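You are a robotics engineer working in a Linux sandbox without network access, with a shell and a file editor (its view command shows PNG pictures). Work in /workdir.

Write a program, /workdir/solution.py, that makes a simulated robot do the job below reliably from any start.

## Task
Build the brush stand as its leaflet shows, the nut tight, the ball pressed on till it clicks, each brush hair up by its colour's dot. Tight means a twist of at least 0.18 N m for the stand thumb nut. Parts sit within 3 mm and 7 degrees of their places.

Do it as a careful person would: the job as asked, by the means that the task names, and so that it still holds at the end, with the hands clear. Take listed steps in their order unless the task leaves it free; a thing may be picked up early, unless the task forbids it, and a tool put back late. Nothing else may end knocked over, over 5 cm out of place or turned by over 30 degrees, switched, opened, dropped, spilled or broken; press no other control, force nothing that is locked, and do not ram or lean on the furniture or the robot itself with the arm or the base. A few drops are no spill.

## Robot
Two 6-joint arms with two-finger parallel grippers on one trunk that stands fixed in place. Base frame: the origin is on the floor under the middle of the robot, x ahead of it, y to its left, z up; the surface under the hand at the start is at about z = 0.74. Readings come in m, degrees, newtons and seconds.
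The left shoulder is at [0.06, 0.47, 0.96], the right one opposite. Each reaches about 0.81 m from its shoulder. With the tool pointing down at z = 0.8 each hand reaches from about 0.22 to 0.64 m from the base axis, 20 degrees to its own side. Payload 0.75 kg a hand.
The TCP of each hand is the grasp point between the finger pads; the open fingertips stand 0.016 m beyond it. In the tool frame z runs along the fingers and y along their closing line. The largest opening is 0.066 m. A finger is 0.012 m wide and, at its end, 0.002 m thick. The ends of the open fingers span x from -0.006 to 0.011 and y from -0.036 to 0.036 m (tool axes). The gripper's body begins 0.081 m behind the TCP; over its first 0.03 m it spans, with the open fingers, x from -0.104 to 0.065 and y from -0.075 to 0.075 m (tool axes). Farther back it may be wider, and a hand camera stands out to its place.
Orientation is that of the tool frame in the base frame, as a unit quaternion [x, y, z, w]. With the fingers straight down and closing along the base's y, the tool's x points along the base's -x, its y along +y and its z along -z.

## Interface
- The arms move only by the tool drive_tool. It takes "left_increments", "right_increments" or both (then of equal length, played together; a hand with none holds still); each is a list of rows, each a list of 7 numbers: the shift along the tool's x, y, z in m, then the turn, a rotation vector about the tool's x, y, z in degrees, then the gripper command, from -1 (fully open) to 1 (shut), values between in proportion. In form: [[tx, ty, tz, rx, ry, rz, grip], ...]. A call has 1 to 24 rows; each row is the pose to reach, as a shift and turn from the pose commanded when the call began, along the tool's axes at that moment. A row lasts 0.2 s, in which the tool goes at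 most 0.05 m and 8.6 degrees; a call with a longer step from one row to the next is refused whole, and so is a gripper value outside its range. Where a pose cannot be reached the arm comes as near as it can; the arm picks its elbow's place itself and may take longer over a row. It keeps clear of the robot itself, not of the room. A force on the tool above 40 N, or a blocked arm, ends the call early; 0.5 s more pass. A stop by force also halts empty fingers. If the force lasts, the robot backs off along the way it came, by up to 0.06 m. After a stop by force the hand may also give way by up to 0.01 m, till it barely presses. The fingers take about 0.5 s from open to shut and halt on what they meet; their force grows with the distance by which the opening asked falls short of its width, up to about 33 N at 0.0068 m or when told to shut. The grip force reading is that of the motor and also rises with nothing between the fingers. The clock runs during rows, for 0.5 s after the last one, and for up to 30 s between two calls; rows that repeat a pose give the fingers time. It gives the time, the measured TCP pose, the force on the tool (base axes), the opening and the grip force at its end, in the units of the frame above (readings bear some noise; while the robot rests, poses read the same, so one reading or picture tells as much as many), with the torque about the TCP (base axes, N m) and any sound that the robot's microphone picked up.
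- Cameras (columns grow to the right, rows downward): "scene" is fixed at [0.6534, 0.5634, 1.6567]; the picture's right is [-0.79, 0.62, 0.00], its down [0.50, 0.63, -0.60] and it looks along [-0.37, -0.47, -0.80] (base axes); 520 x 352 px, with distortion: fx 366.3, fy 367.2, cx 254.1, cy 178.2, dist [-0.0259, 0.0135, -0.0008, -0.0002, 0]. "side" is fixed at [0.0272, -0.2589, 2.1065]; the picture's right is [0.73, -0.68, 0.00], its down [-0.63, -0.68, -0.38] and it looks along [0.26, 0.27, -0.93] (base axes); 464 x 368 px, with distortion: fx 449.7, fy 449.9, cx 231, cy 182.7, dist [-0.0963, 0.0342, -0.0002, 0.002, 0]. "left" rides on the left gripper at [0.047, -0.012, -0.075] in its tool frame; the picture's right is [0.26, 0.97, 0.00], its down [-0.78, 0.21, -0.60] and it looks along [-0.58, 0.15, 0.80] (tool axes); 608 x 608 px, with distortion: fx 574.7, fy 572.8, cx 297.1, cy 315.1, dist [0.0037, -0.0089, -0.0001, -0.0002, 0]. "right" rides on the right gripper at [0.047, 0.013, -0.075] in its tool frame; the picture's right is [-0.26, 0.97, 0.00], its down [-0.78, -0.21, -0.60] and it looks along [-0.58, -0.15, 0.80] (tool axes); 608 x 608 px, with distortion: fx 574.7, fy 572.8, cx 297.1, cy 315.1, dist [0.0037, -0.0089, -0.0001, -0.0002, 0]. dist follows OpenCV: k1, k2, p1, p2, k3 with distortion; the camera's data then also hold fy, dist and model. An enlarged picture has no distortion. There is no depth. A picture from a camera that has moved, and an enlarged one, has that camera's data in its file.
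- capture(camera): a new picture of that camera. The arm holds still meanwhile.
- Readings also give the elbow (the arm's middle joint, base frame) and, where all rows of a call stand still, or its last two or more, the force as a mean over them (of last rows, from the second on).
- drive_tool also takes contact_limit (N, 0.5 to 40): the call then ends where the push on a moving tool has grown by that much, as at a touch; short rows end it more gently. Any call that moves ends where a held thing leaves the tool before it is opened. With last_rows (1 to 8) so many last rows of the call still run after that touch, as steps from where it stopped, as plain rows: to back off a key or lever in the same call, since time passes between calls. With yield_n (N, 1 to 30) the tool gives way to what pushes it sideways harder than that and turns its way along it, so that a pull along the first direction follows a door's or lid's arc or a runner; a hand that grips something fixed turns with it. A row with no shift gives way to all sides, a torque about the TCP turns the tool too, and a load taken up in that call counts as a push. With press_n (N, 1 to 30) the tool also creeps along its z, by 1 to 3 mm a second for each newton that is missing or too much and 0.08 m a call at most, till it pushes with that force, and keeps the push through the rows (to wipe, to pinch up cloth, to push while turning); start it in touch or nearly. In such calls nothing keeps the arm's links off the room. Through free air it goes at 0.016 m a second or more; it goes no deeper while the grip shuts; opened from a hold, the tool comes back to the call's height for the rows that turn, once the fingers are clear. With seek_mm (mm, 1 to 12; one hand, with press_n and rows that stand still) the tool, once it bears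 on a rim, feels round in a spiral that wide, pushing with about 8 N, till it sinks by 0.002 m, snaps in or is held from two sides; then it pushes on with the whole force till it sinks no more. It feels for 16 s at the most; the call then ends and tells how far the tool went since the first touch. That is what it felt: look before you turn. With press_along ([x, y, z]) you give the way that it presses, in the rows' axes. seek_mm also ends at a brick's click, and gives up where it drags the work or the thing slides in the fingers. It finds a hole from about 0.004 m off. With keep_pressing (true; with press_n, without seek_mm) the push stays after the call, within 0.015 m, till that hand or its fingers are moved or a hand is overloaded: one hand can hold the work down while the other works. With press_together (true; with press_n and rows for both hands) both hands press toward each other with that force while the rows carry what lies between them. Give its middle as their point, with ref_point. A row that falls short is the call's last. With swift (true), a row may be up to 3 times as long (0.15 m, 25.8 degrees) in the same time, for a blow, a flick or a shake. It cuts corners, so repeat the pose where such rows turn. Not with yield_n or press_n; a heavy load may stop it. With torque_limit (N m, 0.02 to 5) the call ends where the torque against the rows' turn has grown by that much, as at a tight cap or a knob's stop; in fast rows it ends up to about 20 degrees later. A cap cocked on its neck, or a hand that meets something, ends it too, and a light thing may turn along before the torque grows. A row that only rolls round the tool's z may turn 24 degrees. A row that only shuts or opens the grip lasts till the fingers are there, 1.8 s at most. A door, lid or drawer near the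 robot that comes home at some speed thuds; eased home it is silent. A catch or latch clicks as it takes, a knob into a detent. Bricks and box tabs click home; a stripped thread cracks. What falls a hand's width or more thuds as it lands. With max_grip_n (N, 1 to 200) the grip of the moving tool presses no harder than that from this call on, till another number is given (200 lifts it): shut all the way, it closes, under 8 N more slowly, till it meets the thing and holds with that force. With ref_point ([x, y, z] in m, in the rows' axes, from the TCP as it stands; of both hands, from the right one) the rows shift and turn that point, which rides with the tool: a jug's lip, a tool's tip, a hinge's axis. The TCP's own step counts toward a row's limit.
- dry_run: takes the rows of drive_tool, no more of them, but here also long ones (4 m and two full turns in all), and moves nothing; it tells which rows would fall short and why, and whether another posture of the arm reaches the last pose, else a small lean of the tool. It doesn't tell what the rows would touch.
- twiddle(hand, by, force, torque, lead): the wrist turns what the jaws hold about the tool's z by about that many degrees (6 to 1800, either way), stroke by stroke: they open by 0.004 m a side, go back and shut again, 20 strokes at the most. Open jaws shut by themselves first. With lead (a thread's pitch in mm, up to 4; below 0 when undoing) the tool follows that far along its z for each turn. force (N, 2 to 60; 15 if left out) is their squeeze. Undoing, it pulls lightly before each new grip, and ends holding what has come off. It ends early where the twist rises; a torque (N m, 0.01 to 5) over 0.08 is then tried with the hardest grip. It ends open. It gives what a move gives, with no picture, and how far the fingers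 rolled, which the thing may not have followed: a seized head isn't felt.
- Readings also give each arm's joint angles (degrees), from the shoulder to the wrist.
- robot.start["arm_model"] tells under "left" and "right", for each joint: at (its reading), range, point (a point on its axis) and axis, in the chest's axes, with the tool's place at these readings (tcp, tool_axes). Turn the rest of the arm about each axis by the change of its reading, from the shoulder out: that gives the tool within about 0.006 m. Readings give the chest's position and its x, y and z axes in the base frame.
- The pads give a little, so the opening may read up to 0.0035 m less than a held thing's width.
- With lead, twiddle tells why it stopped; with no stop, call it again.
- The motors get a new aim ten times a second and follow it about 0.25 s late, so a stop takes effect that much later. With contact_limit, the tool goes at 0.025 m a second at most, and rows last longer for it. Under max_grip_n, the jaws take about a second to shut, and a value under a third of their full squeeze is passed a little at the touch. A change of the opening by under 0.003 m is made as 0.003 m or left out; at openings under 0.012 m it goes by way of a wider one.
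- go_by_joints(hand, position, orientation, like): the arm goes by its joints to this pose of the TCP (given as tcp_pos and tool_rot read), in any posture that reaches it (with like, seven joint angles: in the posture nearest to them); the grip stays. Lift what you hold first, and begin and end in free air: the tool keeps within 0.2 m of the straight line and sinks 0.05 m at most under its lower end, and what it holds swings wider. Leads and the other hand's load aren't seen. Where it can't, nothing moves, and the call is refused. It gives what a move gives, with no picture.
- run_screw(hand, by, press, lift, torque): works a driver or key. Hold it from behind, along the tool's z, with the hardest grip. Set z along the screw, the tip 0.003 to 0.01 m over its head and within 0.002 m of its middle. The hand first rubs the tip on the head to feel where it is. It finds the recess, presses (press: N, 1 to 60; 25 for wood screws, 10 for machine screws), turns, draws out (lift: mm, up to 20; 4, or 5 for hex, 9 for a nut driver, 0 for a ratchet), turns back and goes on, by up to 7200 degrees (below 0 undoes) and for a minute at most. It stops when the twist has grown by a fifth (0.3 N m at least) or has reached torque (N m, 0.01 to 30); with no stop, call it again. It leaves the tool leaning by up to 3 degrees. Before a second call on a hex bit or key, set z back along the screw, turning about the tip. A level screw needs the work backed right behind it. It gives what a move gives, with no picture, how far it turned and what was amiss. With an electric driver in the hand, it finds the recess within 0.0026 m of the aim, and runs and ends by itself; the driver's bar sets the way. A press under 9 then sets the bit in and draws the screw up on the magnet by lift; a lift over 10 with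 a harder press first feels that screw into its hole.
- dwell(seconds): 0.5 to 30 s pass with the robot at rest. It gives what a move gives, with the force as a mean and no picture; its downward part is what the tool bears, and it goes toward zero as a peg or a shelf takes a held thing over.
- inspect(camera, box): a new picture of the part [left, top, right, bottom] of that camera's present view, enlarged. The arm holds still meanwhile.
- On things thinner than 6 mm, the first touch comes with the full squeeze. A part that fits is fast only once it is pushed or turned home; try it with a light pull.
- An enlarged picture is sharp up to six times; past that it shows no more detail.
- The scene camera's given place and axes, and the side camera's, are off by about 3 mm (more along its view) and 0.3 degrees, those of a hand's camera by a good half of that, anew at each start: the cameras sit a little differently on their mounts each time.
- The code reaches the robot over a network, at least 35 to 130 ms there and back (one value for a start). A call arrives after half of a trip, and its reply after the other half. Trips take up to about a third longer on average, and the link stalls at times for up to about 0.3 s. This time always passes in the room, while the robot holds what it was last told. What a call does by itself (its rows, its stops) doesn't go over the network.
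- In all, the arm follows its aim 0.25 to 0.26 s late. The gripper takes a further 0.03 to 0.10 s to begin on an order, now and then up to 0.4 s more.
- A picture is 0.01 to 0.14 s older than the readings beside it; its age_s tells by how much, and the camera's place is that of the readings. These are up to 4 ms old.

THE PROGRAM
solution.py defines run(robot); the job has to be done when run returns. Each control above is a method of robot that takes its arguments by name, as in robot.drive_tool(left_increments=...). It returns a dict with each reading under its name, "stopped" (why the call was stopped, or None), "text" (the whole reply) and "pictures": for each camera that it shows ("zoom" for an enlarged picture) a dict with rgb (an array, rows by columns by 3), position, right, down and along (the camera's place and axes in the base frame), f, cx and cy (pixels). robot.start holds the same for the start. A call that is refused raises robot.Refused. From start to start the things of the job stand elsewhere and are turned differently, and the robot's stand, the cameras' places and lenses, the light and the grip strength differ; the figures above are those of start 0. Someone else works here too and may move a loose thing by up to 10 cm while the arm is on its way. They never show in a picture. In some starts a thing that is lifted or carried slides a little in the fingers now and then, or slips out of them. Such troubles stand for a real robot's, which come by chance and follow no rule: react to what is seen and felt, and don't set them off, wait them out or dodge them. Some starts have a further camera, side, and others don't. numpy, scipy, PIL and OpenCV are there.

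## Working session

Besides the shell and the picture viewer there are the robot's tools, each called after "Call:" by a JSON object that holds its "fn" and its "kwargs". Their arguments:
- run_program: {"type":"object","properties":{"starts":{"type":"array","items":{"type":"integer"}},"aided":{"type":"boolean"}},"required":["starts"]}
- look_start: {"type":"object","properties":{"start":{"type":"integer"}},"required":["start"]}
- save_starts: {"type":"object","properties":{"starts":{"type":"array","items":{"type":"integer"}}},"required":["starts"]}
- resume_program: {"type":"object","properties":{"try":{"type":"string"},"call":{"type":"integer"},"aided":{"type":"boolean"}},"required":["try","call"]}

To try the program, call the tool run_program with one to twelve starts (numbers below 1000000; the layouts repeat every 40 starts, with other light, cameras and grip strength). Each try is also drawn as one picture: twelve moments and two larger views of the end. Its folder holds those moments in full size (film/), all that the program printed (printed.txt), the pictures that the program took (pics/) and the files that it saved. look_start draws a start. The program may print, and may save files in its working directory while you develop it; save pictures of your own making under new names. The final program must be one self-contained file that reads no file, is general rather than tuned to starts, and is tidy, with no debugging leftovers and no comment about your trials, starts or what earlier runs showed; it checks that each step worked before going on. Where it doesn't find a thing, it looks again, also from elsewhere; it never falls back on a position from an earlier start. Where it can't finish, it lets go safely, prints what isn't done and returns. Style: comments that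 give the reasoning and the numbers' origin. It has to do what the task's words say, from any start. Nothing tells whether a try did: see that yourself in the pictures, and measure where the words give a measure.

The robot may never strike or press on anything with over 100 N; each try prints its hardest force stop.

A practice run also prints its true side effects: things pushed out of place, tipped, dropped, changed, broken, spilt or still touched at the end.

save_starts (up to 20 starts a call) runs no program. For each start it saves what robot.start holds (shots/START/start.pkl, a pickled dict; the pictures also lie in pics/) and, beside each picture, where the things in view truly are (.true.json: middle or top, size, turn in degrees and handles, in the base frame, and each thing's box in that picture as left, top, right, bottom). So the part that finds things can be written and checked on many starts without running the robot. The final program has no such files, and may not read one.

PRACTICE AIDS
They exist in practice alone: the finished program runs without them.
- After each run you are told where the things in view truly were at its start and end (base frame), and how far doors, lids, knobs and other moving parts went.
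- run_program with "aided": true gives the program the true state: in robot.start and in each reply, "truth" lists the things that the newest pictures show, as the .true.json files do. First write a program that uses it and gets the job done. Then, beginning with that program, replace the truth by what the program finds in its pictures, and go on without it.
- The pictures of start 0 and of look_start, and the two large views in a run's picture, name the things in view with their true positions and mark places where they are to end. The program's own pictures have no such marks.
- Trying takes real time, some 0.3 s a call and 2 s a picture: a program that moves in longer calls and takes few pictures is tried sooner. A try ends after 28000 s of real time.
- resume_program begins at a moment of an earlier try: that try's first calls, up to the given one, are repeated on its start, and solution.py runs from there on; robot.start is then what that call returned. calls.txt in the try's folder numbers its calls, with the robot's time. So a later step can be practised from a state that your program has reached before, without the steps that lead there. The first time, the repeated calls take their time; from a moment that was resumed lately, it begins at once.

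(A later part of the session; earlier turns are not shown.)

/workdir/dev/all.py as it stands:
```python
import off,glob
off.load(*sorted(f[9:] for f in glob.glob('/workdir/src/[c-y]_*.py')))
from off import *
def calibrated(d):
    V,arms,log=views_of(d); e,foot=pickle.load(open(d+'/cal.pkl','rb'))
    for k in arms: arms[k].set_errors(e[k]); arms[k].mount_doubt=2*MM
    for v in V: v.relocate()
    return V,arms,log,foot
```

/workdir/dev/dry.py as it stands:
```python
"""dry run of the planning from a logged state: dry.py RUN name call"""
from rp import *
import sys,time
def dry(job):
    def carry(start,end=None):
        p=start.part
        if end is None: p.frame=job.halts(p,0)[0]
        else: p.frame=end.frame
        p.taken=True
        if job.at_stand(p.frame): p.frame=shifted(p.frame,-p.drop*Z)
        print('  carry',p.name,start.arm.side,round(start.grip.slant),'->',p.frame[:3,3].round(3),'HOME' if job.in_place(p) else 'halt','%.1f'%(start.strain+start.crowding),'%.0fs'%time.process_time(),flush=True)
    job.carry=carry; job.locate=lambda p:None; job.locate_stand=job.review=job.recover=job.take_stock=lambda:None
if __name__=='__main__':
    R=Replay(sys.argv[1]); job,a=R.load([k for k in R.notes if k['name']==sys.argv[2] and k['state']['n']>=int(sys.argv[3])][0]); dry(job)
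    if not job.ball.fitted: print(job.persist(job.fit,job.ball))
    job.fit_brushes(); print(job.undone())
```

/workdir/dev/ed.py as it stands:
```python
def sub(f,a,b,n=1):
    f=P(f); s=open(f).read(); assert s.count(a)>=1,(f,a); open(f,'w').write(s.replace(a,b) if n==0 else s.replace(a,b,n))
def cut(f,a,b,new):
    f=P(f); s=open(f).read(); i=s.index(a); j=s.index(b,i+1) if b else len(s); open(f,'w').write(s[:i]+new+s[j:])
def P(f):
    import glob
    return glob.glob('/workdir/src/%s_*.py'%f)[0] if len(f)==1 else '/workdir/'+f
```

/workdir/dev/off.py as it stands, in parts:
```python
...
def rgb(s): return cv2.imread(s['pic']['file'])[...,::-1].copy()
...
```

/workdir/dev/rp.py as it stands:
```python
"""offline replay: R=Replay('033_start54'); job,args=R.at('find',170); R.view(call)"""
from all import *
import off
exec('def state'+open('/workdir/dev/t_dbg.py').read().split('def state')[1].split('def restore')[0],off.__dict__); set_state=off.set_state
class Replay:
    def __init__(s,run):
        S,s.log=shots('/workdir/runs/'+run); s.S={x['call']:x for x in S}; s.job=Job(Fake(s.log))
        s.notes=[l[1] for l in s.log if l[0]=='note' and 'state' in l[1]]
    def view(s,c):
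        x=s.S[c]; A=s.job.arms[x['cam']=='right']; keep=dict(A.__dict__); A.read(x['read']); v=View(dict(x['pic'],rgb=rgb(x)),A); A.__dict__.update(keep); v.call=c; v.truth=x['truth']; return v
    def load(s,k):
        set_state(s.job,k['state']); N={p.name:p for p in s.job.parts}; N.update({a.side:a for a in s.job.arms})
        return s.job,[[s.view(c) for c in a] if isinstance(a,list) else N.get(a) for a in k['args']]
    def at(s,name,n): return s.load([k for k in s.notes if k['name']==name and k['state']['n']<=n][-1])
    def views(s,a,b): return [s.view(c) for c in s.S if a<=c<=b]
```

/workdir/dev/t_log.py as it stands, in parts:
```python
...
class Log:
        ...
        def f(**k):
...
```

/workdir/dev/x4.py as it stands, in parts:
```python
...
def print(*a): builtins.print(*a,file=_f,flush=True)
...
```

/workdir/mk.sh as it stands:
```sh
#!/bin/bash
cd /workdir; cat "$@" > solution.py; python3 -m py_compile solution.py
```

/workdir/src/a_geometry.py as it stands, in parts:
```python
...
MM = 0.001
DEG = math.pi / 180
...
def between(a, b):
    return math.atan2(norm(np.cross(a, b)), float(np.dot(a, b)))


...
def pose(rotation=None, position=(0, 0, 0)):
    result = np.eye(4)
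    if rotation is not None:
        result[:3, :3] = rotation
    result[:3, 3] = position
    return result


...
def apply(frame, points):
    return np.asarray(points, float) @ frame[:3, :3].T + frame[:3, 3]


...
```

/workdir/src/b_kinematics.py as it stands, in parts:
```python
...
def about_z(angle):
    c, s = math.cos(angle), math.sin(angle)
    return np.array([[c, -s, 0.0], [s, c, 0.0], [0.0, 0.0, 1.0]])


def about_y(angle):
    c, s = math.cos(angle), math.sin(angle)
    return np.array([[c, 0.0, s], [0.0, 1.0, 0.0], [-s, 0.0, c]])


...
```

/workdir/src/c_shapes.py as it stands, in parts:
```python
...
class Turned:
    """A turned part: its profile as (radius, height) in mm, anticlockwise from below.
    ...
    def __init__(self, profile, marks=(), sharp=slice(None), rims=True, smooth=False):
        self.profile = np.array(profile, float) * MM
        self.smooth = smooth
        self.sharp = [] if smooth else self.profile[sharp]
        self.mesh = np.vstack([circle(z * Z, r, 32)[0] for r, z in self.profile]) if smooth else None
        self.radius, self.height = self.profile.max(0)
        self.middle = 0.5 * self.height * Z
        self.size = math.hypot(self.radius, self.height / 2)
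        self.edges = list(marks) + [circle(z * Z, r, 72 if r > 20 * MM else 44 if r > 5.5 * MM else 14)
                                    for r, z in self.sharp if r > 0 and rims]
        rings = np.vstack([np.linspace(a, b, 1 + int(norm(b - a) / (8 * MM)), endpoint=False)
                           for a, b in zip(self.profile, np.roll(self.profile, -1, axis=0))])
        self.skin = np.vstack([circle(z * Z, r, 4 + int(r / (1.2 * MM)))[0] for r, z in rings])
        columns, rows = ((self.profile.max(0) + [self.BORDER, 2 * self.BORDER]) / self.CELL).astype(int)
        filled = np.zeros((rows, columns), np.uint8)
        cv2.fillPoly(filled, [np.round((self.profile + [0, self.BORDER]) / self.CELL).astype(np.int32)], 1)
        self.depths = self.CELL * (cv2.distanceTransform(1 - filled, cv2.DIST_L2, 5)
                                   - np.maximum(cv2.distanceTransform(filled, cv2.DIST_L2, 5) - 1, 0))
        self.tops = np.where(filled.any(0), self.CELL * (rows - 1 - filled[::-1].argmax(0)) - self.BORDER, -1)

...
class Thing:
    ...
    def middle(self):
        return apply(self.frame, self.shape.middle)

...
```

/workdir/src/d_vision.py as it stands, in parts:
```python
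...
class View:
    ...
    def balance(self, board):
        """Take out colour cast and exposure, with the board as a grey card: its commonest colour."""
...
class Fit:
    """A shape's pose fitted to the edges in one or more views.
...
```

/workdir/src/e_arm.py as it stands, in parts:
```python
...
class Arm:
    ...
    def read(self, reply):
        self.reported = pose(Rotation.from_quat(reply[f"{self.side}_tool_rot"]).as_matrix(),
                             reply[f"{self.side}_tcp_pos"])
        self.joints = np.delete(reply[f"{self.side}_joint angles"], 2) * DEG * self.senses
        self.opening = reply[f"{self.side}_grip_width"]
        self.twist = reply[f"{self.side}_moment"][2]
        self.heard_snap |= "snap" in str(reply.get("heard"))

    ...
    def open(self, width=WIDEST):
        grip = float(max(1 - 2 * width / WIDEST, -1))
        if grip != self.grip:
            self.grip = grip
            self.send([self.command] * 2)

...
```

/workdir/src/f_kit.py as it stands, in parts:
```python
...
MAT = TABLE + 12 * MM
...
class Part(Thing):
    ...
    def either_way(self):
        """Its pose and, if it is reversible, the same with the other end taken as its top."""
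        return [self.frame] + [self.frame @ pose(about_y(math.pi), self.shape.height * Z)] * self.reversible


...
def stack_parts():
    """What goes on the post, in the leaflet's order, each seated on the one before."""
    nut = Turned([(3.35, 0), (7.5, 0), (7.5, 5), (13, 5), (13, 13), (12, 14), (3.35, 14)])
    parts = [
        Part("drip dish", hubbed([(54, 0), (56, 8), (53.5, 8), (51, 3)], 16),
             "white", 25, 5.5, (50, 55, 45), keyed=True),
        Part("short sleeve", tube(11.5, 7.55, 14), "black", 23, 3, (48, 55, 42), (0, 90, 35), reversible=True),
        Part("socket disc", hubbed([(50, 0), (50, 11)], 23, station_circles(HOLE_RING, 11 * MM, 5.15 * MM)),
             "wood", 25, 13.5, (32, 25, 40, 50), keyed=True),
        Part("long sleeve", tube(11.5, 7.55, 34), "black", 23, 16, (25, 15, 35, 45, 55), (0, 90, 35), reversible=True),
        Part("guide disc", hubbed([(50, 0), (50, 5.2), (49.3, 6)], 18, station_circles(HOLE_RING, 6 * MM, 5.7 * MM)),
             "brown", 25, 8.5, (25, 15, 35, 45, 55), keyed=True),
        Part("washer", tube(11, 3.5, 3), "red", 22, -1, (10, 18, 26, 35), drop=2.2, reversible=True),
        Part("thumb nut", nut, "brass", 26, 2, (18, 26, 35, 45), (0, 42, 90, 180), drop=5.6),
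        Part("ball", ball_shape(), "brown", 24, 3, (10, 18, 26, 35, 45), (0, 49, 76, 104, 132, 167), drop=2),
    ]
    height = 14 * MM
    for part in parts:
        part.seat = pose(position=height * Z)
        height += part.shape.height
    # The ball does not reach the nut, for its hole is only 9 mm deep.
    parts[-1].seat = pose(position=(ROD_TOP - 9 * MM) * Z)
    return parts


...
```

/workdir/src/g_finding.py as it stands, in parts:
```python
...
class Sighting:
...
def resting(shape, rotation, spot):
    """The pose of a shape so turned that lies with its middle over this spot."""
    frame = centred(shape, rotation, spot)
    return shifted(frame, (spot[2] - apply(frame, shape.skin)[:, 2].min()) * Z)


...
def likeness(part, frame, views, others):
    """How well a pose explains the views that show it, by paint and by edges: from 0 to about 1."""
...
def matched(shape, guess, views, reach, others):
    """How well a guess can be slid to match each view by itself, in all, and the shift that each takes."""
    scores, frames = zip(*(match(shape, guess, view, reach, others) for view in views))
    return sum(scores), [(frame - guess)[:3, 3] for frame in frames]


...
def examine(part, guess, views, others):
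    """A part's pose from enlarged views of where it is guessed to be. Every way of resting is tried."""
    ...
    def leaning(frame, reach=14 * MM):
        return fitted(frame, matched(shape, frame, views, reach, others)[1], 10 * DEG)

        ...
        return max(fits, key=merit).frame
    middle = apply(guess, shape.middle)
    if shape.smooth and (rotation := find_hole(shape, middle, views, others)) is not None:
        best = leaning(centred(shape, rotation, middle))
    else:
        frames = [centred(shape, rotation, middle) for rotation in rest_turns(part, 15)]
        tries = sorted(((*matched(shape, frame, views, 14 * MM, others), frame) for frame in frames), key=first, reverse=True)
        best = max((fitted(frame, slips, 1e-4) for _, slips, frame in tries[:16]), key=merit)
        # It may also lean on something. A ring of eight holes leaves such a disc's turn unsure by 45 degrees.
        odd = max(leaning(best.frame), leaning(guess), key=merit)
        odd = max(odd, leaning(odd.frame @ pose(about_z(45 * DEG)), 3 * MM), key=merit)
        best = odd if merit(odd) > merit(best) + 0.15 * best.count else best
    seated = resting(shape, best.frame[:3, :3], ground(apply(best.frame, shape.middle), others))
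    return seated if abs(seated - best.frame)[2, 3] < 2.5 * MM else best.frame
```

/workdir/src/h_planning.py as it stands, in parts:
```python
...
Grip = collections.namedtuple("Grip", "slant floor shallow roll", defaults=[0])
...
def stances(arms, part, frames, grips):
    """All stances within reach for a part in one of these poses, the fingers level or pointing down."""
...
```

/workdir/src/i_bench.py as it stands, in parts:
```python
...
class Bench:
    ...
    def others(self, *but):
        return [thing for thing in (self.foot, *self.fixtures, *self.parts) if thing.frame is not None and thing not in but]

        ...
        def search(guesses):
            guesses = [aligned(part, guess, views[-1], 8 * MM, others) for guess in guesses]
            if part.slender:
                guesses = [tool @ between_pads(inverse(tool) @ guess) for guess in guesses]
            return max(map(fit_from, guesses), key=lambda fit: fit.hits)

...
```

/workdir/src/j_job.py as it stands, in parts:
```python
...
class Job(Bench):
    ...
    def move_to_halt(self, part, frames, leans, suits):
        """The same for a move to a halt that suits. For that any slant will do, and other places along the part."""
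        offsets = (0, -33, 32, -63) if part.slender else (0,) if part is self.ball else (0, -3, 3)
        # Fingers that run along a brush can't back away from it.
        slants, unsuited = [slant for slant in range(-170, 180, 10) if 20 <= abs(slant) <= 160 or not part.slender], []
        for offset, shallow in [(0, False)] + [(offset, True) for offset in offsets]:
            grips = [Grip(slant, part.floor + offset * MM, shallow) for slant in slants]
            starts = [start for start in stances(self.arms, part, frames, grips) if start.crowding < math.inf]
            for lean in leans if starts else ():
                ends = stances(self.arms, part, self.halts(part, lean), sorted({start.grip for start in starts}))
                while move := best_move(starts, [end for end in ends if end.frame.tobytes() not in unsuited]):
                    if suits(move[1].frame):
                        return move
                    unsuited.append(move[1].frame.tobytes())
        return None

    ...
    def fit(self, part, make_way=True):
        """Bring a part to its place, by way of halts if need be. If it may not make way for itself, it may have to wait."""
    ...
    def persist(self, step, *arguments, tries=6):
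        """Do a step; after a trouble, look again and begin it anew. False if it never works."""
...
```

```bash
cd /workdir && cp -r src src_bak_0400 && cat > /tmp/a.py <<'E'
from rp import *
ims=[]
for run,calls in (('048_start144',(366,396)),('048_start137',(418,499))):
    R=Replay(run)
    for c in calls:
        cs=[k for k in R.S if k<=c][-3:]
        ims.append(np.hstack([cv2.resize(rgb(R.S[k]),(608,608))[120:488,120:488] for k in cs]))
cv2.imwrite('/tmp/m.png',np.vstack(ims)[...,::-1])
E
./py /tmp/a.py
```

```text
(no output)
```

View /tmp/m.png

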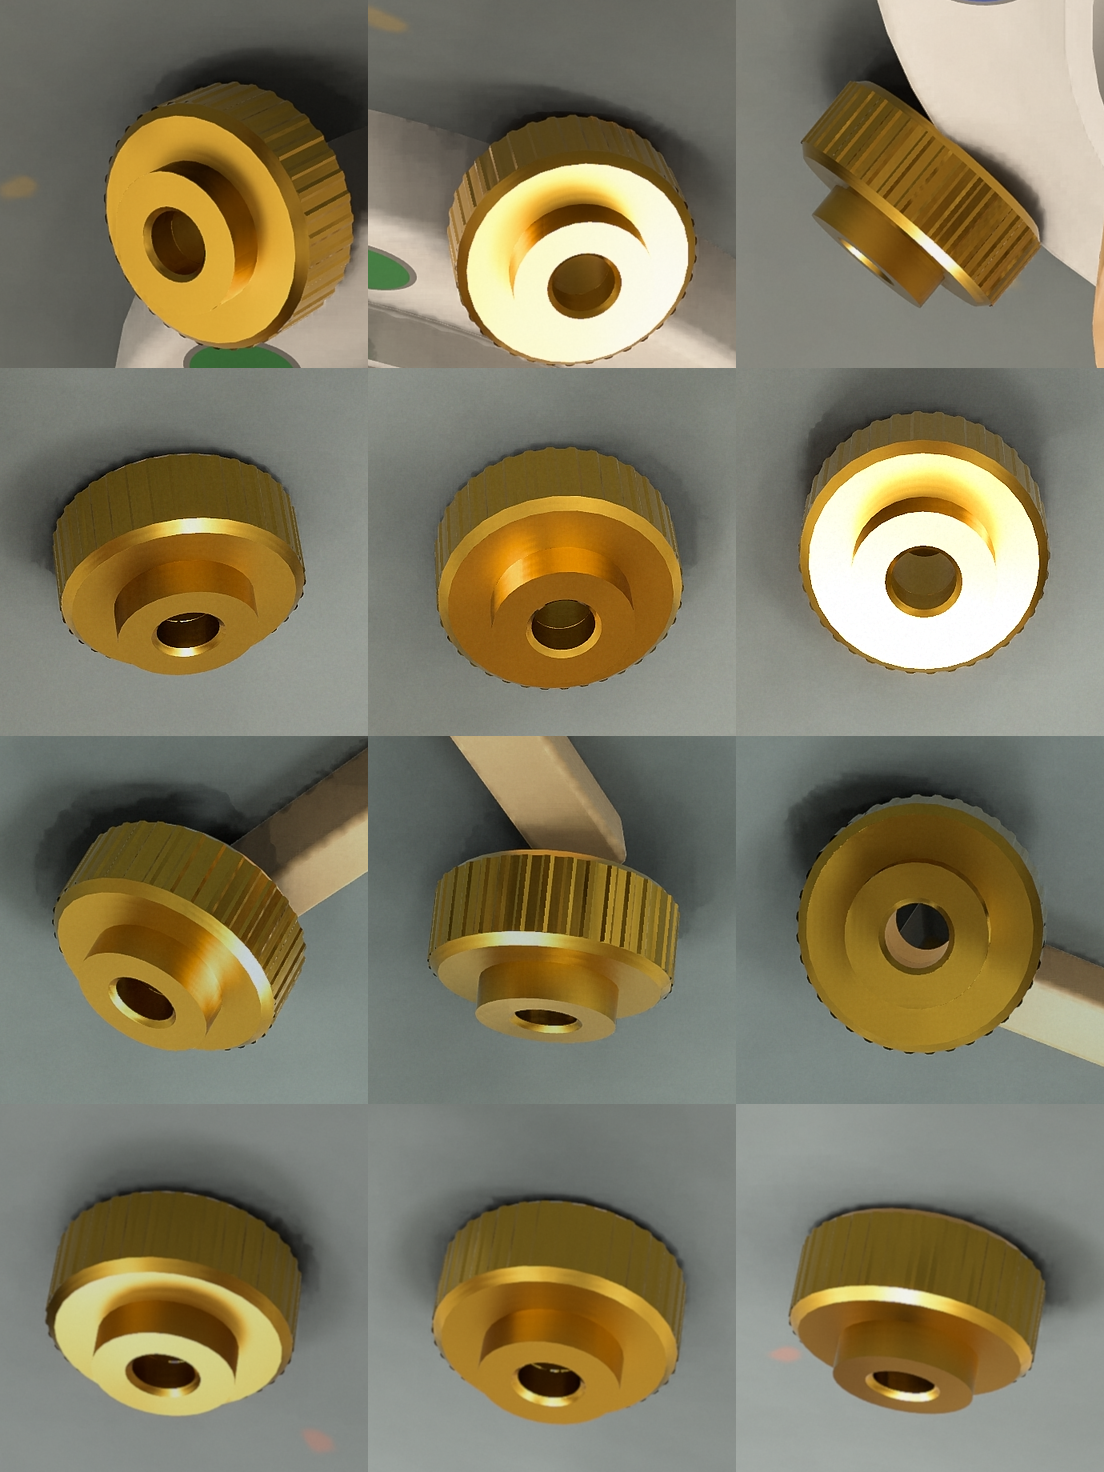

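```bash
cd /workdir && cat > dev/nutset.py <<'E'
from rp import *
import re,glob,os
def cases(pattern='04[5-9]_*',name='thumb nut',each=3):
    for d in sorted(glob.glob('/workdir/runs/'+pattern)):
        if not os.path.exists(d+'/out.txt') or not glob.glob(d+'/pics/*'): continue
        L=[(int(m[1]),int(m[2])) for m in re.finditer(r'\[(\d+)\]\s+confirm %s True.*/T(\d+)'%name,open(d+'/out.txt').read())]
        seen={}; R=None
        for c,T in L:
            seen[T]=seen.get(T,0)+1
            if seen[T]>each: continue
            R=R or Replay(os.path.basename(d)); job,a=R.at('confirm',c-1); p=a[0]
            V=[R.view(k) for k in [k for k in R.S if k<=c][-3:]]
            for v in V: v.balance(job.board)
            yield os.path.basename(d),c,T,job,p,V
E
cat > /tmp/a.py <<'E'
from nutset import *
def mk(hub=7.5,h=5,c=1,b=3.35,bc=0.6,R=13,top=14):
    return Turned([(b,bc),(b+bc,0),(hub,0),(hub,h),(R-c,h),(R,h+c),(R,top-c),(R-c,top),(b,top)])
data=[]
for run,c,T,job,p,V in cases('048_start1[34][479]',each=1):
    o=job.others(p); f=examine(p,p.frame,V,o)
    if abs(between(f[:3,2],Z)/DEG-T)>45: f=f@pose(about_y(math.pi),19*MM*Z)
    s=mk(); f=Fit(s,f,V,[3*MM]*3+[5*DEG]*3,o,reach=7,slips=matched(s,f,V,4*MM,o)[1]); print(run,c,T,f.support); data.append((f.frame,V,o))
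best=dict(hub=7.5,h=5,c=1,b=3.35,bc=0.6,R=13,top=14)
def score(k):
    s=mk(**k); return [Fit(s,f,V,[3*MM]*3+[5*DEG]*3,o,reach=5).support for f,V,o in data]
for it in range(2):
  for key,vals in dict(hub=[6.8,7,7.2,7.5],h=[4,4.3,4.6,5,5.3],c=[.8,1,1.2],b=[3.1,3.35,3.5],bc=[.5,.7,.9],R=[12.8,13,13.2]).items():
    r=[(round(np.mean(score(dict(best,**{key:v}))),3),v) for v in vals]; best[key]=max(r)[1]; print(key,r,flush=True)
print(best,np.round(score(best),2))
E
./py /tmp/a.py
```

```text
048_start137 378 0 0.7404619887325711
048_start137 418 148 0.6790728679790489
048_start137 499 180 0.5350239515831934
048_start139 414 0 0.7208286036289914
048_start139 454 180 0.5874490302766932
048_start144 343 0 0.6289376029973198
048_start144 366 138 0.5407910716848829
048_start144 396 180 0.5508497488774446
hub [(np.float64(0.506), 6.8), (np.float64(0.528), 7), (np.float64(0.545), 7.2), (np.float64(0.608), 7.5)]
h [(np.float64(0.795), 4), (np.float64(0.65), 4.3), (np.float64(0.629), 4.6), (np.float64(0.608), 5), (np.float64(0.594), 5.3)]
c [(np.float64(0.633), 0.8), (np.float64(0.795), 1), (np.float64(0.697), 1.2)]
b [(np.float64(0.714), 3.1), (np.float64(0.795), 3.35), (np.float64(0.725), 3.5)]
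bc [(np.float64(0.781), 0.5), (np.float64(0.79), 0.7), (np.float64(0.752), 0.9)]
R [(np.float64(0.745), 12.8), (np.float64(0.79), 13), (np.float64(0.727), 13.2)]
hub [(np.float64(0.636), 6.8), (np.float64(0.637), 7), (np.float64(0.656), 7.2), (np.float64(0.79), 7.5)]
h [(np.float64(0.79), 4), (np.float64(0.646), 4.3), (np.float64(0.623), 4.6), (np.float64(0.602), 5), (np.float64(0.593), 5.3)]
c [(np.float64(0.628), 0.8), (np.float64(0.79), 1), (np.float64(0.69), 1.2)]
b [(np.float64(0.717), 3.1), (np.float64(0.79), 3.35), (np.float64(0.724), 3.5)]
bc [(np.float64(0.781), 0.5), (np.float64(0.79), 0.7), (np.float64(0.752), 0.9)]
R [(np.float64(0.745), 12.8), (np.float64(0.79), 13), (np.float64(0.727), 13.2)]
{'hub': 7.5, 'h': 4, 'c': 1, 'b': 3.35, 'bc': 0.7, 'R': 13, 'top': 14} [0.81 0.88 0.82 0.81 0.83 0.79 0.59 0.78]
```

```bash
cd /workdir && cat > /tmp/e.py <<'E'
from ed import *
sub('f',"Turned([(3.35, 0), (7.5, 0), (7.5, 5), (13, 5), (13, 13), (12, 14), (3.35, 14)])","Turned([(3.35, 0.65), (4, 0), (7.5, 0), (7.5, 4), (12, 4), (13, 5), (13, 13), (12, 14), (3.35, 14)])")
E
./py /tmp/e.py; cat > /tmp/a.py <<'E'
from nutset import *
def merit(fit): return fit.hits - 0.4 * fit.count - fit.slip ** 2
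for run,c,T,job,p,V in cases('04[6-8]_*',each=3):
    o=job.others(p); f=examine(p,p.frame,V,o); s=p.shape
    def F(f): return Fit(s,f,V,[10*MM]*3+[10*DEG]*3,o,reach=7,slips=matched(s,f,V,14*MM,o)[1])
    a,b=F(f),F(f@pose(about_y(math.pi),14*MM*Z))
    print(run,c,'T',T,'got %.0f'%(between(f[:3,2],Z)/DEG),'low %.1f'%((apply(f,s.skin)[:,2].min()-MAT)*1e3),'like %.2f'%likeness(p,f,V,o),'| %.2f/%d m %.0f | flip %.2f/%d m %.0f like %.2f'%(a.support,a.count,merit(a),b.support,b.count,merit(b),likeness(p,b.frame,V,o)),flush=True)
E
./py /tmp/a.py
```

```text
046_start120 335 T 0 got 0 low 0.0 like 1.33 | 0.81/484 m 200 | flip 0.45/691 m 32 like 0.80
046_start120 373 T 0 got 0 low 127.4 like 1.04 | 0.81/471 m 191 | flip 0.49/670 m 61 like 0.32
046_start121 357 T 0 got 0 low 0.0 like 1.16 | 0.78/452 m 171 | flip 0.42/696 m 10 like 0.70
046_start121 390 T 0 got 0 low 127.1 like 1.10 | 0.79/466 m 182 | flip 0.48/670 m 51 like 0.34
046_start122 378 T 0 got 0 low 0.0 like 1.41 | 0.79/480 m 187 | flip 0.42/704 m 17 like 0.86
046_start122 410 T 0 got 0 low 127.7 like 1.13 | 0.83/471 m 203 | flip 0.48/676 m 52 like 0.61
046_start124 470 T 0 got 0 low 0.0 like 1.20 | 0.80/454 m 183 | flip 0.44/691 m 28 like 0.69
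046_start124 504 T 0 got 0 low 127.8 like 0.91 | 0.82/476 m 202 | flip 0.51/672 m 76 like 0.33
046_start127 457 T 0 got 0 low 0.0 like 1.12 | 0.80/458 m 183 | flip 0.44/681 m 25 like 0.64
046_start127 490 T 0 got 0 low 127.5 like 1.01 | 0.82/473 m 198 | flip 0.47/672 m 49 like 0.56
046_start128 373 T 0 got 0 low 0.0 like 1.26 | 0.83/478 m 206 | flip 0.46/684 m 41 like 0.78
046_start128 417 T 0 got 0 low 0.0 like 1.25 | 0.86/491 m 227 | flip 0.50/679 m 69 like 0.70
046_start128 474 T 0 got 0 low 127.4 like 0.95 | 0.84/471 m 208 | flip 0.42/659 m 10 like 0.34
046_start129 359 T 0 got 0 low 0.0 like 1.30 | 0.80/481 m 190 | flip 0.51/687 m 74 like 0.81
046_start129 417 T 0 got 0 low 127.2 like 1.03 | 0.82/470 m 198 | flip 0.55/669 m 102 like 0.31
046_start130 390 T 0 got 0 low 0.0 like 1.11 | 0.82/458 m 191 | flip 0.41/683 m 4 like 0.63
046_start130 439 T 0 got 0 low 127.1 like 1.01 | 0.85/472 m 210 | flip 0.55/670 m 100 like 0.31
047_start123 388 T 0 got 0 low 0.0 like 1.40 | 0.82/456 m 192 | flip 0.49/691 m 59 like 0.84
047_start123 423 T 0 got 0 low 127.4 like 1.05 | 0.81/469 m 192 | flip 0.50/672 m 66 like 0.59
047_start125 411 T 0 got 0 low 0.0 like 1.26 | 0.82/494 m 208 | flip 0.50/681 m 71 like 0.74
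047_start125 442 T 0 got 0 low 127.3 like 1.08 | 0.84/469 m 206 | flip 0.52/670 m 82 like 0.32
047_start131 429 T 0 got 0 low 0.0 like 1.30 | 0.77/478 m 175 | flip 0.41/696 m 10 like 0.84
047_start131 463 T 0 got 0 low 127.3 like 1.11 | 0.75/457 m 160 | flip 0.49/670 m 58 like 0.68
047_start132 460 T 0 got 0 low 0.0 like 1.22 | 0.83/477 m 207 | flip 0.47/699 m 49 like 0.70
047_start132 497 T 0 got 0 low 127.3 like 1.04 | 0.82/472 m 199 | flip 0.51/673 m 72 like 0.32
047_start133 351 T 0 got 0 low 0.0 like 1.30 | 0.82/491 m 205 | flip 0.48/681 m 57 like 0.74
047_start133 386 T 0 got 0 low 127.1 like 1.07 | 0.83/471 m 201 | flip 0.54/670 m 93 like 0.33
047_start135 386 T 0 got 0 low 0.0 like 1.34 | 0.81/493 m 203 | flip 0.47/679 m 49 like 0.76
047_start135 419 T 0 got 0 low 127.4 like 1.01 | 0.81/469 m 194 | flip 0.49/672 m 62 like 0.31
047_start136 511 T 0 got 0 low 0.0 like 1.39 | 0.79/478 m 184 | flip 0.45/704 m 33 like 0.85
047_start136 551 T 0 got 0 low 127.2 like 1.08 | 0.79/468 m 183 | flip 0.51/669 m 75 like 0.33
047_start167 444 T 0 got 0 low 0.0 like 1.15 | 0.80/458 m 184 | flip 0.36/681 m -27 like 0.62
047_start167 480 T 0 got 0 low 127.4 like 0.96 | 0.82/473 m 200 | flip 0.50/671 m 66 like 0.31
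048_start137 378 T 0 got 0 low 0.0 like 1.21 | 0.81/428 m 177 | flip 0.45/684 m 34 like 0.68
048_start137 418 T 148 got 32 low 0.0 like 1.11 | 0.73/459 m 152 | flip 0.88/681 m 324 like 1.04
048_start137 499 T 180 got 180 low 0.0 like 1.07 | 0.83/686 m 298 | flip 0.60/476 m 96 like 1.15
048_start137 540 T 180 got 180 low 0.0 like 1.13 | 0.79/693 m 271 | flip 0.65/478 m 117 like 1.25
048_start137 571 T 180 got 180 low 0.0 like 1.15 | 0.80/684 m 270 | flip 0.65/478 m 121 like 1.23
048_start138 368 T 0 got 0 low 0.0 like 1.33 | 0.79/480 m 186 | flip 0.43/701 m 17 like 0.81
048_start138 400 T 0 got 0 low 127.5 like 0.95 | 0.80/471 m 188 | flip 0.48/672 m 54 like 0.29
048_start139 414 T 0 got 0 low 0.0 like 1.16 | 0.81/430 m 176 | flip 0.43/685 m 19 like 0.69
048_start139 454 T 180 got 180 low 0.0 like 1.10 | 0.85/686 m 306 | flip 0.72/465 m 148 like 1.28
048_start139 486 T 180 got 180 low 0.0 like 1.01 | 0.77/684 m 255 | flip 0.71/428 m 131 like 1.18
048_start139 514 T 180 got 180 low 0.0 like 1.03 | 0.77/685 m 255 | flip 0.70/428 m 130 like 1.16
048_start140 455 T 0 got 0 low 0.0 like 1.22 | 0.86/491 m 227 | flip 0.48/683 m 54 like 0.69
048_start140 487 T 0 got 0 low 127.6 like 0.86 | 0.83/471 m 204 | flip 0.50/672 m 70 like 0.28
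048_start142 356 T 0 got 0 low 0.0 like 1.25 | 0.80/429 m 171 | flip 0.46/687 m 42 like 0.69
048_start142 387 T 0 got 0 low 127.2 like 1.06 | 0.80/468 m 185 | flip 0.50/670 m 68 like 0.32
048_start143 433 T 0 got 0 low 0.0 like 1.33 | 0.85/491 m 222 | flip 0.40/680 m -2 like 0.76
048_start143 466 T 0 got 0 low 128.2 like 0.87 | 0.83/474 m 203 | flip 0.50/679 m 66 like 0.28
048_start144 343 T 0 got 0 low 0.0 like 1.35 | 0.79/485 m 191 | flip 0.44/693 m 28 like 0.80
048_start144 366 T 138 got 42 low 0.0 like 0.87 | 0.74/422 m 144 | flip 0.78/672 m 255 like 0.92
048_start144 396 T 180 got 180 low 0.0 like 0.95 | 0.79/689 m 267 | flip 0.72/432 m 137 like 1.14
048_start144 425 T 180 got 180 low 0.0 like 0.96 | 0.77/689 m 257 | flip 0.73/432 m 141 like 1.15
048_start144 452 T 180 got 180 low 0.0 like 0.96 | 0.78/690 m 261 | flip 0.73/433 m 144 like 1.15
```

```bash
cd /workdir && cat src/a_geometry.py src/b_kinematics.py | grep -v '^$' | head -190; cat > /tmp/e.py <<'E'
from ed import *
sub('f',"return [self.frame] + [self.frame @ pose(about_y(math.pi), self.shape.height * Z)] * self.reversible","return [self.frame] + [self.frame @ self.shape.turned_over] * self.reversible")
sub('c',"        self.middle = 0.5 * self.height * Z\n","        self.middle, self.turned_over = 0.5 * self.height * Z, pose(about_y(math.pi), self.height * Z)\n")
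sub('g',"""        # It may also lean on something. A ring of eight holes leaves such a disc's turn unsure by 45 degrees.
        odd = max(leaning(best.frame), leaning(guess), key=merit)""","""        # It may also lean on something, either side up. A ring of eight holes leaves such a disc's turn unsure by 45 degrees.
        odd = max(map(leaning, (best.frame, best.frame @ shape.turned_over, guess)), key=merit)""")
E
./py /tmp/e.py
cat > /tmp/a.py <<'E'
from rp import *
R=Replay('048_start137'); job,a=R.at('plan',540); p=job.nut
spot=p.middle.copy(); spot[2]=MAT; print(spot)
for lean in (180,105,100,95,90,75,60,42,30,15,0):
  for fl in (2,5):
    frames=[resting(p.shape,about_z(az*DEG)@about_y(lean*DEG),spot) for az in (range(0,360,30) if lean%180 else [0])]
    ok=collections.defaultdict(set)
    for s in stances(job.arms,p,frames,[Grip(sl,fl*MM,False) for sl in range(-175,181,5)]):
        if (s.arm.side[0]) not in ok[s.grip.slant] and s.crowding<math.inf: ok[s.grip.slant].add(s.arm.side[0])
    print(lean,fl,[k for k in sorted(ok) if ok[k]],flush=True)
E
timeout 550 ./py /tmp/a.py
```

```text
import collections
import contextlib
import functools
import itertools
import math
import cv2
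import numpy as np
from scipy.linalg import block_diag
from scipy.ndimage import gaussian_filter
from scipy.optimize import least_squares
from scipy.spatial.distance import cdist
from scipy.spatial.transform import Rotation
MM = 0.001
DEG = math.pi / 180
X, Y, Z = np.eye(3)
# ---------------------------------------------------------------------------
# Poses (4 x 4 matrices; metres and radians throughout)
# ---------------------------------------------------------------------------
def first(items):
    return items[0]
def norm(vector):
    return float(np.linalg.norm(vector))
def unit(vectors):
    return vectors / np.maximum(np.linalg.norm(vectors, axis=-1, keepdims=True), 1e-12)
def wrap(angle, period=2 * math.pi):
    return (angle + period / 2) % period - period / 2
def heading(vector):
    return math.atan2(vector[1], vector[0])
def level(azimuth):
    return np.array([math.cos(azimuth), math.sin(azimuth), 0.0])
def between(a, b):
    return math.atan2(norm(np.cross(a, b)), float(np.dot(a, b)))
def turn(vector):
    return cv2.Rodrigues(np.array(vector, float))[0]
def turn_vector(rotation):
    return Rotation.from_matrix(rotation[:3, :3]).as_rotvec()
def swing(a, b):
    """The smallest rotation that takes direction a to direction b."""
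    axis = np.cross(a, b)
    if norm(axis) < 1e-9:
        axis = np.cross(a, X if abs(a[0]) < 0.9 else Y)
    return turn(unit(axis) * between(a, b))
def pose(rotation=None, position=(0, 0, 0)):
    result = np.eye(4)
    if rotation is not None:
        result[:3, :3] = rotation
    result[:3, 3] = position
    return result
def inverse(frame):
    return pose(frame[:3, :3].T, -frame[:3, :3].T @ frame[:3, 3])
def apply(frame, points):
    return np.asarray(points, float) @ frame[:3, :3].T + frame[:3, 3]
def shifted(frame, shift):
    return pose(frame[:3, :3], frame[:3, 3] + shift)
def nudged(frame, step):
    """The frame shifted by step[:3] and turned about its own origin by step[3:]."""
    return pose(turn(step[3:]) @ frame[:3, :3], frame[:3, 3] + step[:3])
def difference(a, b):
    """The step for which nudged(b, step) is a."""
    return np.r_[a[:3, 3] - b[:3, 3], turn_vector(a[:3, :3] @ b[:3, :3].T)]
def grid(sides, step):
    """Points that fill a level rectangle about the origin, indexed by x and y."""
    xs, ys = (step * np.arange(-(side / 2 // step), side / 2 // step + 1) for side in sides)
    return np.stack(np.broadcast_arrays(xs[:, None], ys[None], 0.0), -1)
def tool_axes(azimuth, tilt, roll=0.0):
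    """Fingers down, then raised by tilt towards azimuth; the camera is on the near side."""
    return turn(azimuth * Z) @ turn(-tilt * Y) @ np.diag([-1.0, 1.0, -1.0]) @ turn(roll * Z)
# ---------------------------------------------------------------------------
# The arm's kinematics, about its shoulder (lengths and ranges: arm_model)
# ---------------------------------------------------------------------------
UPPER_ARM = np.array([0.05955, 0.0, 0.3])
FOREARM = 0.3
HAND = 0.1997
WIDEST = 0.066
FINGER_TIP = 16 * MM
FINGER_MIDDLE = 2.7 * MM
# The stretched arm spans 0.606 m; the last 5 mm are left for corrections.
LONGEST_SPAN = 0.601
# The joints' ranges, less the degree by which commands lead. The shoulder sags a degree beyond its command.
# The elbow is kept 10 degrees from straight, where it might fold the wrong way.
LOWEST = np.array([-174, -101, 21, -174, -104, -174]) * DEG
HIGHEST = np.array([174, 71, 175, 174, 125, 174]) * DEG
def about_z(angle):
    c, s = math.cos(angle), math.sin(angle)
    return np.array([[c, -s, 0.0], [s, c, 0.0], [0.0, 0.0, 1.0]])
def about_y(angle):
    c, s = math.cos(angle), math.sin(angle)
    return np.array([[c, 0.0, s], [0.0, 1.0, 0.0], [-s, 0.0, c]])
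def links(joints):
    """The tool's pose, the elbow, the wrist and the six joint axes."""
    waist = about_z(joints[0])
    upper = waist @ about_y(joints[1])
    fore = upper @ about_y(joints[2]) @ about_z(joints[3])
    hand = fore @ about_y(joints[4]) @ about_z(joints[5])
    elbow = upper @ UPPER_ARM
    wrist = elbow + FOREARM * fore[:, 2]
    axes = np.array([Z, waist[:, 1], waist[:, 1], fore[:, 2], fore[:, 1], hand[:, 2]])
    return pose(hand, wrist + HAND * hand[:, 2]), elbow, wrist, axes
def postures(tool):
    """The two elbow-up postures that put the tool at this pose, if it is within reach."""
    x, y, z = tool[:3, 3] - HAND * tool[:3, 2]
    out = math.hypot(x, y)
    span = math.hypot(out, z)
    if span > LONGEST_SPAN or out < 0.07:
        return []
    upper, crook = math.hypot(UPPER_ARM[0], UPPER_ARM[2]), math.atan2(UPPER_ARM[0], UPPER_ARM[2])
    bend = math.acos((span ** 2 - upper ** 2 - FOREARM ** 2) / (2 * upper * FOREARM))
    waist = math.atan2(y, x)
    shoulder = math.atan2(out, z) - math.atan2(FOREARM * math.sin(bend), upper + FOREARM * math.cos(bend)) - crook
    elbow = bend + crook
    rest = (about_z(waist) @ about_y(shoulder + elbow)).T @ tool[:3, :3]
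    roll, pitch = math.atan2(rest[1, 2], rest[0, 2]), math.acos(max(-1.0, min(1.0, rest[2, 2])))
    spin = math.atan2(rest[2, 1], -rest[2, 0])
    return np.array([[waist, shoulder, elbow, roll, pitch, spin],
                     [waist, shoulder, elbow, wrap(roll + math.pi), -pitch, wrap(spin + math.pi)]])
def spare(path):
    """The least angle that is left to a joint's stop."""
    return np.minimum(path - LOWEST, HIGHEST - path).min()
def bent(joints, like):
    """The same posture with the wrist bent by at least 10 degrees, to the side that it has in like."""
    sense = math.copysign(1, like[4])
    return np.r_[joints[:4], sense * max(sense * joints[4], 10 * DEG), joints[5]]
def sparing_wrist(corners):
    """A way through these postures on which only the wrist's pitch moves while the wrist is nearly straight.
    The robot is given poses, and there these don't tell how the forearm is to roll.
    """
    way = [corners[0]]
    for a, b in zip(corners, corners[1:]):
        crossing = [bent(a + (b - a) * a[4] / (a[4] - b[4]), end) for end in (a, b)] if a[4] * b[4] < 0 else []
        for joints in (bent(a, a), *crossing, bent(b, b), b):
            if not np.array_equal(joints, way[-1]):
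                way.append(joints)
    return way
def gravity_torques(joints, push=0.0):
    """What the links' weight puts on each joint, in N m, while the fingertips push down with that force.
    The masses are those usual for an arm of this size.
    """
    tool, elbow, wrist, axes = links(joints)
    weights = np.r_[9.81 * np.array([0.0, 0.79, 0.32, 0.41, 0.115, 0.59]), -push]
    middles = np.array([0 * elbow, 0.69 * elbow, elbow + 0.35 * (wrist - elbow), elbow + 0.84 * (wrist - elbow),
                        *apply(tool, [(0, 0, -0.153), (-0.024, 0, -0.078), (FINGER_MIDDLE, 0, FINGER_TIP)])])
    pivots = np.array([0 * elbow, 0 * elbow, elbow, wrist, wrist, wrist])
    levers = np.array([weights[k:] @ (middles[k:] - pivots[k]) for k in range(6)])
    return axes[:, 1] * levers[:, 0] - axes[:, 0] * levers[:, 1]
[0.3473 0.1545 0.752 ]
180 2 []
180 5 []
105 2 [-150, -145, -140, -135, -130, -125, -120, -115, -110, -105, -100, -95, -90, -85, -80, -75, -70, -65, -60, -55, -50, -45, 60, 65, 70, 75, 80, 85, 90, 95, 100, 105, 110, 115, 120, 125, 130, 135, 140, 145, 150, 155, 160, 165]
105 5 [-150, -145, -140, -135, -130, -125, -120, -115, -110, -105, -100, -95, -90, -85, -80, -75, -70, -65, -60, -55, -50, -45, 60, 65, 70, 75, 80, 85, 90, 95, 100, 105, 110, 115, 120, 125, 130, 135, 140, 145, 150, 155, 160, 165]
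100 2 [-145, -140, -135, -130, -125, -120, -115, -110, -105, -100, -95, -90, -85, -80, -75, -70, -65, -60, -55, -50, -45, -40, 55, 60, 65, 70, 75, 80, 85, 90, 95, 100, 105, 110, 115, 120, 125, 130, 135, 140, 145, 150, 155, 160]
100 5 [-145, -140, -135, -130, -125, -120, -115, -110, -105, -100, -95, -90, -85, -80, -75, -70, -65, -60, -55, -50, -45, -40, 55, 60, 65, 70, 75, 80, 85, 90, 95, 100, 105, 110, 115, 120, 125, 130, 135, 140, 145, 150, 155, 160]
95 2 [-140, -135, -130, -125, -120, -115, -110, -105, -100, -95, -90, -85, -80, -75, -70, -65, -60, -55, -50, -45, -40, -35, 50, 55, 60, 65, 70, 75, 80, 85, 90, 95, 100, 105, 110, 115, 120, 125, 130, 135, 140, 145, 150, 155]
95 5 [-140, -135, -130, -125, -120, -115, -110, -105, -100, -95, -90, -85, -80, -75, -70, -65, -60, -55, -50, -45, -40, -35, 50, 55, 60, 65, 70, 75, 80, 85, 90, 95, 100, 105, 110, 115, 120, 125, 130, 135, 140, 145, 150, 155]
90 2 [-135, -130, -125, -120, -115, -110, -105, -100, -95, -90, -85, -80, -75, -70, -65, -60, -55, -50, -45, -40, -35, -30, 45, 50, 55, 60, 65, 70, 75, 80, 85, 90, 95, 100, 105, 110, 115, 120, 125, 130, 135, 140, 145, 150]
90 5 [-135, -130, -125, -120, -115, -110, -105, -100, -95, -90, -85, -80, -75, -70, -65, -60, -55, -50, -45, -40, -35, -30, 45, 50, 55, 60, 65, 70, 75, 80, 85, 90, 95, 100, 105, 110, 115, 120, 125, 130, 135, 140, 145, 150]
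75 2 [-120, -115, -110, -105, -100, -95, -90, -85, -80, -75, -70, -65, -60, -55, -50, -45, -40, -35, -30, -25, -20, -15, 30, 35, 40, 45, 50, 55, 60, 65, 70, 75, 80, 85, 90, 95, 100, 105, 110, 115, 120, 125, 130, 135]
75 5 [-120, -115, -110, -105, -100, -95, -90, -85, -80, -75, -70, -65, -60, -55, -50, -45, -40, -35, -30, -25, -20, -15, 30, 35, 40, 45, 50, 55, 60, 65, 70, 75, 80, 85, 90, 95, 100, 105, 110, 115, 120, 125, 130, 135]
60 2 [-105, -100, -95, -90, -85, -80, -75, -70, -65, -60, -55, -50, -45, -40, -35, -30, -25, -20, -15, -10, -5, 0, 15, 20, 25, 30, 35, 40, 45, 50, 55, 60, 65, 70, 75, 80, 85, 90, 95, 100, 105, 110, 115, 120]
60 5 [-105, -100, -95, -90, -85, -80, -75, -70, -65, -60, -55, -50, -45, -40, -35, -30, -25, -20, -15, -10, -5, 0, 10, 15, 20, 25, 30, 35, 40, 45, 50, 55, 60, 65, 70, 75, 80, 85, 90, 95, 100, 105, 110, 115, 120]
42 2 [-85, -80, -75, -70, -65, -60, -55, -50, -45, -40, -35, -30, -25, -20, -15, -10, -5, 0, 5, 10, 15, 20, 25, 30, 35, 40, 45, 50, 55, 60, 65, 70, 75, 80, 85, 90, 95, 100]
42 5 [-90, -85, -80, -75, -70, -65, -60, -55, -50, -45, -40, -35, -30, -25, -20, -15, -10, -5, 0, 5, 10, 15, 20, 25, 30, 35, 40, 45, 50, 55, 60, 65, 70, 75, 80, 85, 90, 95, 100]
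30 2 [-80, -75, -70, -65, -60, -55, -50, -45, -40, -35, -30, -25, -20, -15, -10, -5, 0, 5, 10, 15, 20, 25, 30, 35, 40, 45, 50, 55, 60, 65, 70, 75, 80, 85]
30 5 [-80, -75, -70, -65, -60, -55, -50, -45, -40, -35, -30, -25, -20, -15, -10, -5, 0, 5, 10, 15, 20, 25, 30, 35, 40, 45, 50, 55, 60, 65, 70, 75, 80, 85, 90]
15 2 [-65, -60, -55, -50, -45, -40, -35, -30, -25, -20, -15, -10, -5, 0, 5, 10, 15, 20, 25, 30, 35, 40, 45, 50, 55, 60, 65, 70]
15 5 [-65, -60, -55, -50, -45, -40, -35, -30, -25, -20, -15, -10, -5, 0, 5, 10, 15, 20, 25, 30, 35, 40, 45, 50, 55, 60, 65, 70, 75]
0 2 [-50, -45, -40, -35, -30, -25, -20, -15, -10, -5, 0, 5, 10, 15, 20, 25, 30, 35, 40, 45, 50, 55]
0 5 [-50, -45, -40, -35, -30, -25, -20, -15, -10, -5, 0, 5, 10, 15, 20, 25, 30, 35, 40, 45, 50, 55, 60]
```

```bash
cd /workdir && ls dev; cat mkd.sh; grep -l restore dev/*.py; tail -n 12 dev/res*.py 2>/dev/null; cat > /tmp/e.py <<'E'
from ed import *
sub('j',"(0,) if part is self.ball else (0, -3, 3)","(0,) if part is self.ball else (0, -3, -5, 3)")
E
./py /tmp/e.py
cat > /tmp/a.py <<'E'
from dry import *
for run,c in (('048_start137',540),):
    R=Replay(run); job,a=R.at('plan',c); dry(job); print(job.persist(job.fit,job.nut,tries=1))
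E
timeout 550 ./py /tmp/a.py
```

```text
all.py
an.py
b1.py
b2.py
b3.py
ballh.py
br1.py
c1.py
c2.py
cal1.py
cal2.py
cal3.py
cal4.py
cal5.py
d1.py
d2.py
dims.py
dry.py
ed.py
ex1.py
ex2.py
f1.py
f2.py
f3.py
f4.py
foot.py
fr1.py
fr2.py
fr3.py
full.py
g1.py
g2.py
j.py
k1.py
m1.py
mc.py
mc2.py
mc3.py
mem1.py
mem2.py
np1.py
nutset.py
off.py
p1.py
rp.py
t1.py
t10.py
t11.py
t12.py
t13.py
t14.py
t2.py
t3.py
t4.py
t5.py
t6.py
t7.py
t8.py
t9.py
t_arm0.py
t_arm0b.py
t_dbg.py
t_foot.py
t_log.py
t_truth.py
tab.py
wt.py
x1.py
x2.py
x3.py
x4.py
x5.py
x6.py
x7.py
x_base.py
x_kin.py
#!/bin/bash
cd /workdir; ./mk.sh src/[a-y]_*.py dev/t_log.py dev/t_truth.py dev/t_dbg.py "$@"
dev/rp.py
dev/t10.py
dev/t13.py
dev/t4.py
dev/t5.py
dev/t6.py
dev/t7.py
dev/t8.py
dev/t_dbg.py
  carry thumb nut left 140 -> [0.317 0.087 0.765] halt 0.2 207s
  carry thumb nut right 50 -> [0.347 0.155 0.752] halt 0.3 210s
  carry thumb nut right 35 -> [ 0.467 -0.04   0.874] HOME 0.5 210s
True
```

```bash
cd /workdir && cat dev/t13.py dev/mc3.py; cat > /tmp/e.py <<'E'
from ed import *
sub('j',"(0,) if part is self.ball else (0, -3, -5, 3)\n","""(0,) if part is self.ball else (0, -3, 3)
        # Of a nut that lies on its head, the fingertips reach only the upper part.
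        floor = part.floor - 5 * MM * (part is self.nut and frames[0][2, 2] < -0.5)
""")
sub('j',"Grip(slant, part.floor + offset * MM, shallow)","Grip(slant, floor + offset * MM, shallow)")
E
./py /tmp/e.py; timeout 550 ./py /tmp/a.py
```

```text
def yaws(job):
    r=job.robot.capture(camera='scene'); say('YAWS',[(t['name'][:12],t['yaw'],t['centre'][2]) for t in r['truth'] if any(k in t['name'] for k in('nut','disc','foot','washer'))])
def main(robot):
    job=restore(robot,'038_start3',327)
    old=Job.stroke
    def st(s,arm,angle,pieces=1):
        r=old(s,arm,angle,pieces)
        if abs(angle)<1: yaws(s)
        return r
    Job.stroke=st
    job.nut.fitted=True
    yaws(job); job.persist(job.true_up,tries=1); yaws(job); job.measure_holes()
"""the brush phase, with routes, without a robot"""
from mc import *
def go(arm,j,log,what):
    t=time.time(); r=arm.route(j); dt=time.time()-t
    if r is None: log.append('NOROUTE:'+what)
    elif dt>4: log.append('slow%.0f:%s'%(dt,what))
    arm.joints=arm.aim=j
def rm(s): return 1e3*min(gap(s.arm.balls(j,s.opening),[t for t in s.things if not t.close]) for j in [s.joints]+[s.joints+(e-s.joints)*k for e in(s.above,s.behind) for k in(.33,.66,1)])
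for n in eval(sys.argv[1]):
    job=make(n); upto(job,None); log=[]; t0=time.time()
    for a in job.arms: a.travel=lambda j,a=a:go(a,j,log,'travel'); a.open=lambda *x,a=a:setattr(a,'opening',x[0] if x else .066)
    def carry(a,b):
        A,p=a.arm,a.part; A.other.park(); A.open(a.opening+.01); go(A,a.behind,log,'in'); A.open(.009); A.joints=a.above; A.load,A.in_hand=p,inverse(a.hold)
        go(A,b.above,log,'carry'); goal=b.frame
        try: job.post_watcher(b,goal[:3,3]+headroom(p,goal,job.obstacles())*Z)
        except Trouble: log.append('NOWATCH')
        A.load=None; A.open(b.opening); A.joints=b.behind; p.frame=shifted(b.frame,-p.drop*Z*(b.frame[2,2]>.9))
        log.append('%s:%s%d%s%s'%(p.name[:3],A.side[0],a.grip.slant,'s'*a.grip.shallow,'' if job.in_place(p) else 'H' if p.axis[2]>.9 else 'LIE')+'!%.0f'%max(a.strain,b.strain)*bool(max(a.strain,b.strain)>4)+'(%.0f,%.0f)'%(rm(a),rm(b))*bool(min(rm(a),rm(b))<6))
    job.carry=carry; job.locate=lambda p:0; job.recover=job.take_stock=job.review=lambda:0
    job.fit_brushes()
    print(n,'%.0fs'%(time.time()-t0),*log,*['LEFT '+b.name for b in job.brushes if not b.fitted],flush=True)
  carry thumb nut left 150 -> [0.317 0.087 0.765] halt 0.1 27s
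  carry thumb nut right 50 -> [0.347 0.155 0.752] halt 0.3 30s
  carry thumb nut right 35 -> [ 0.467 -0.04   0.874] HOME 0.5 31s
True
```

```bash
cd /workdir && python - <<'E'
import glob,re,collections
C=collections.Counter(); S=collections.Counter(); SL=collections.Counter()
for f in sorted(glob.glob('runs/0[34]*/out.txt')):
    cur=None
    for l in open(f):
        m=re.search(r'PLAN ([a-z ]+?) (left|right)',l)
        if m: cur=m[1].split()[-1] if 'brush' in m[1] else m[1]
        if 'picked' in l: C[cur]+=1
        if 'STOPPED' in l and 'left the tool' in l: S[cur]+=1; print(f,l[:7],cur)
        if 'SLID' in l or 'has slipped' in l or 'swivelled' in l: SL[cur]+=1
print(C);print(S);print(SL)
E
```

```text
runs/033_start54/out.txt [135] S drip dish
runs/035_start42/out.txt [436] S thumb nut
runs/041_start93/out.txt [682] S thumb nut
runs/044_start94/out.txt [469] S thumb nut
runs/045_start86/out.txt [130] S drip dish
runs/045_start94/out.txt [201] S socket disc
runs/046_start124/out.txt [221] S socket disc
runs/046_start124/out.txt [249] S socket disc
runs/046_start127/out.txt [276] S socket disc
runs/046_start128/out.txt [385] S thumb nut
runs/047_start167/out.txt [357] S guide disc
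runs/048_start137/out.txt [388] S thumb nut
runs/048_start137/out.txt [977] S thumb nut
runs/048_start139/out.txt [427] S thumb nut
runs/048_start139/out.txt [680] S thumb nut
runs/048_start144/out.txt [353] S thumb nut
runs/048_start144/out.txt [971] S thumb nut
runs/048_start144/out.txt [1095]  thumb nut
Counter({'brush': 252, 'thumb nut': 106, 'ball': 69, 'drip dish': 58, 'short sleeve': 48, 'socket disc': 44, 'long sleeve': 43, 'guide disc': 39, 'washer': 37, None: 3})
Counter({'thumb nut': 11, 'socket disc': 4, 'drip dish': 2, 'guide disc': 1})
Counter({'guide disc': 65, 'brush': 52, 'drip dish': 35, 'socket disc': 32, 'ball': 29, 'short sleeve': 15, 'thumb nut': 6, 'washer': 5, 'long sleeve': 3, None: 2})
```

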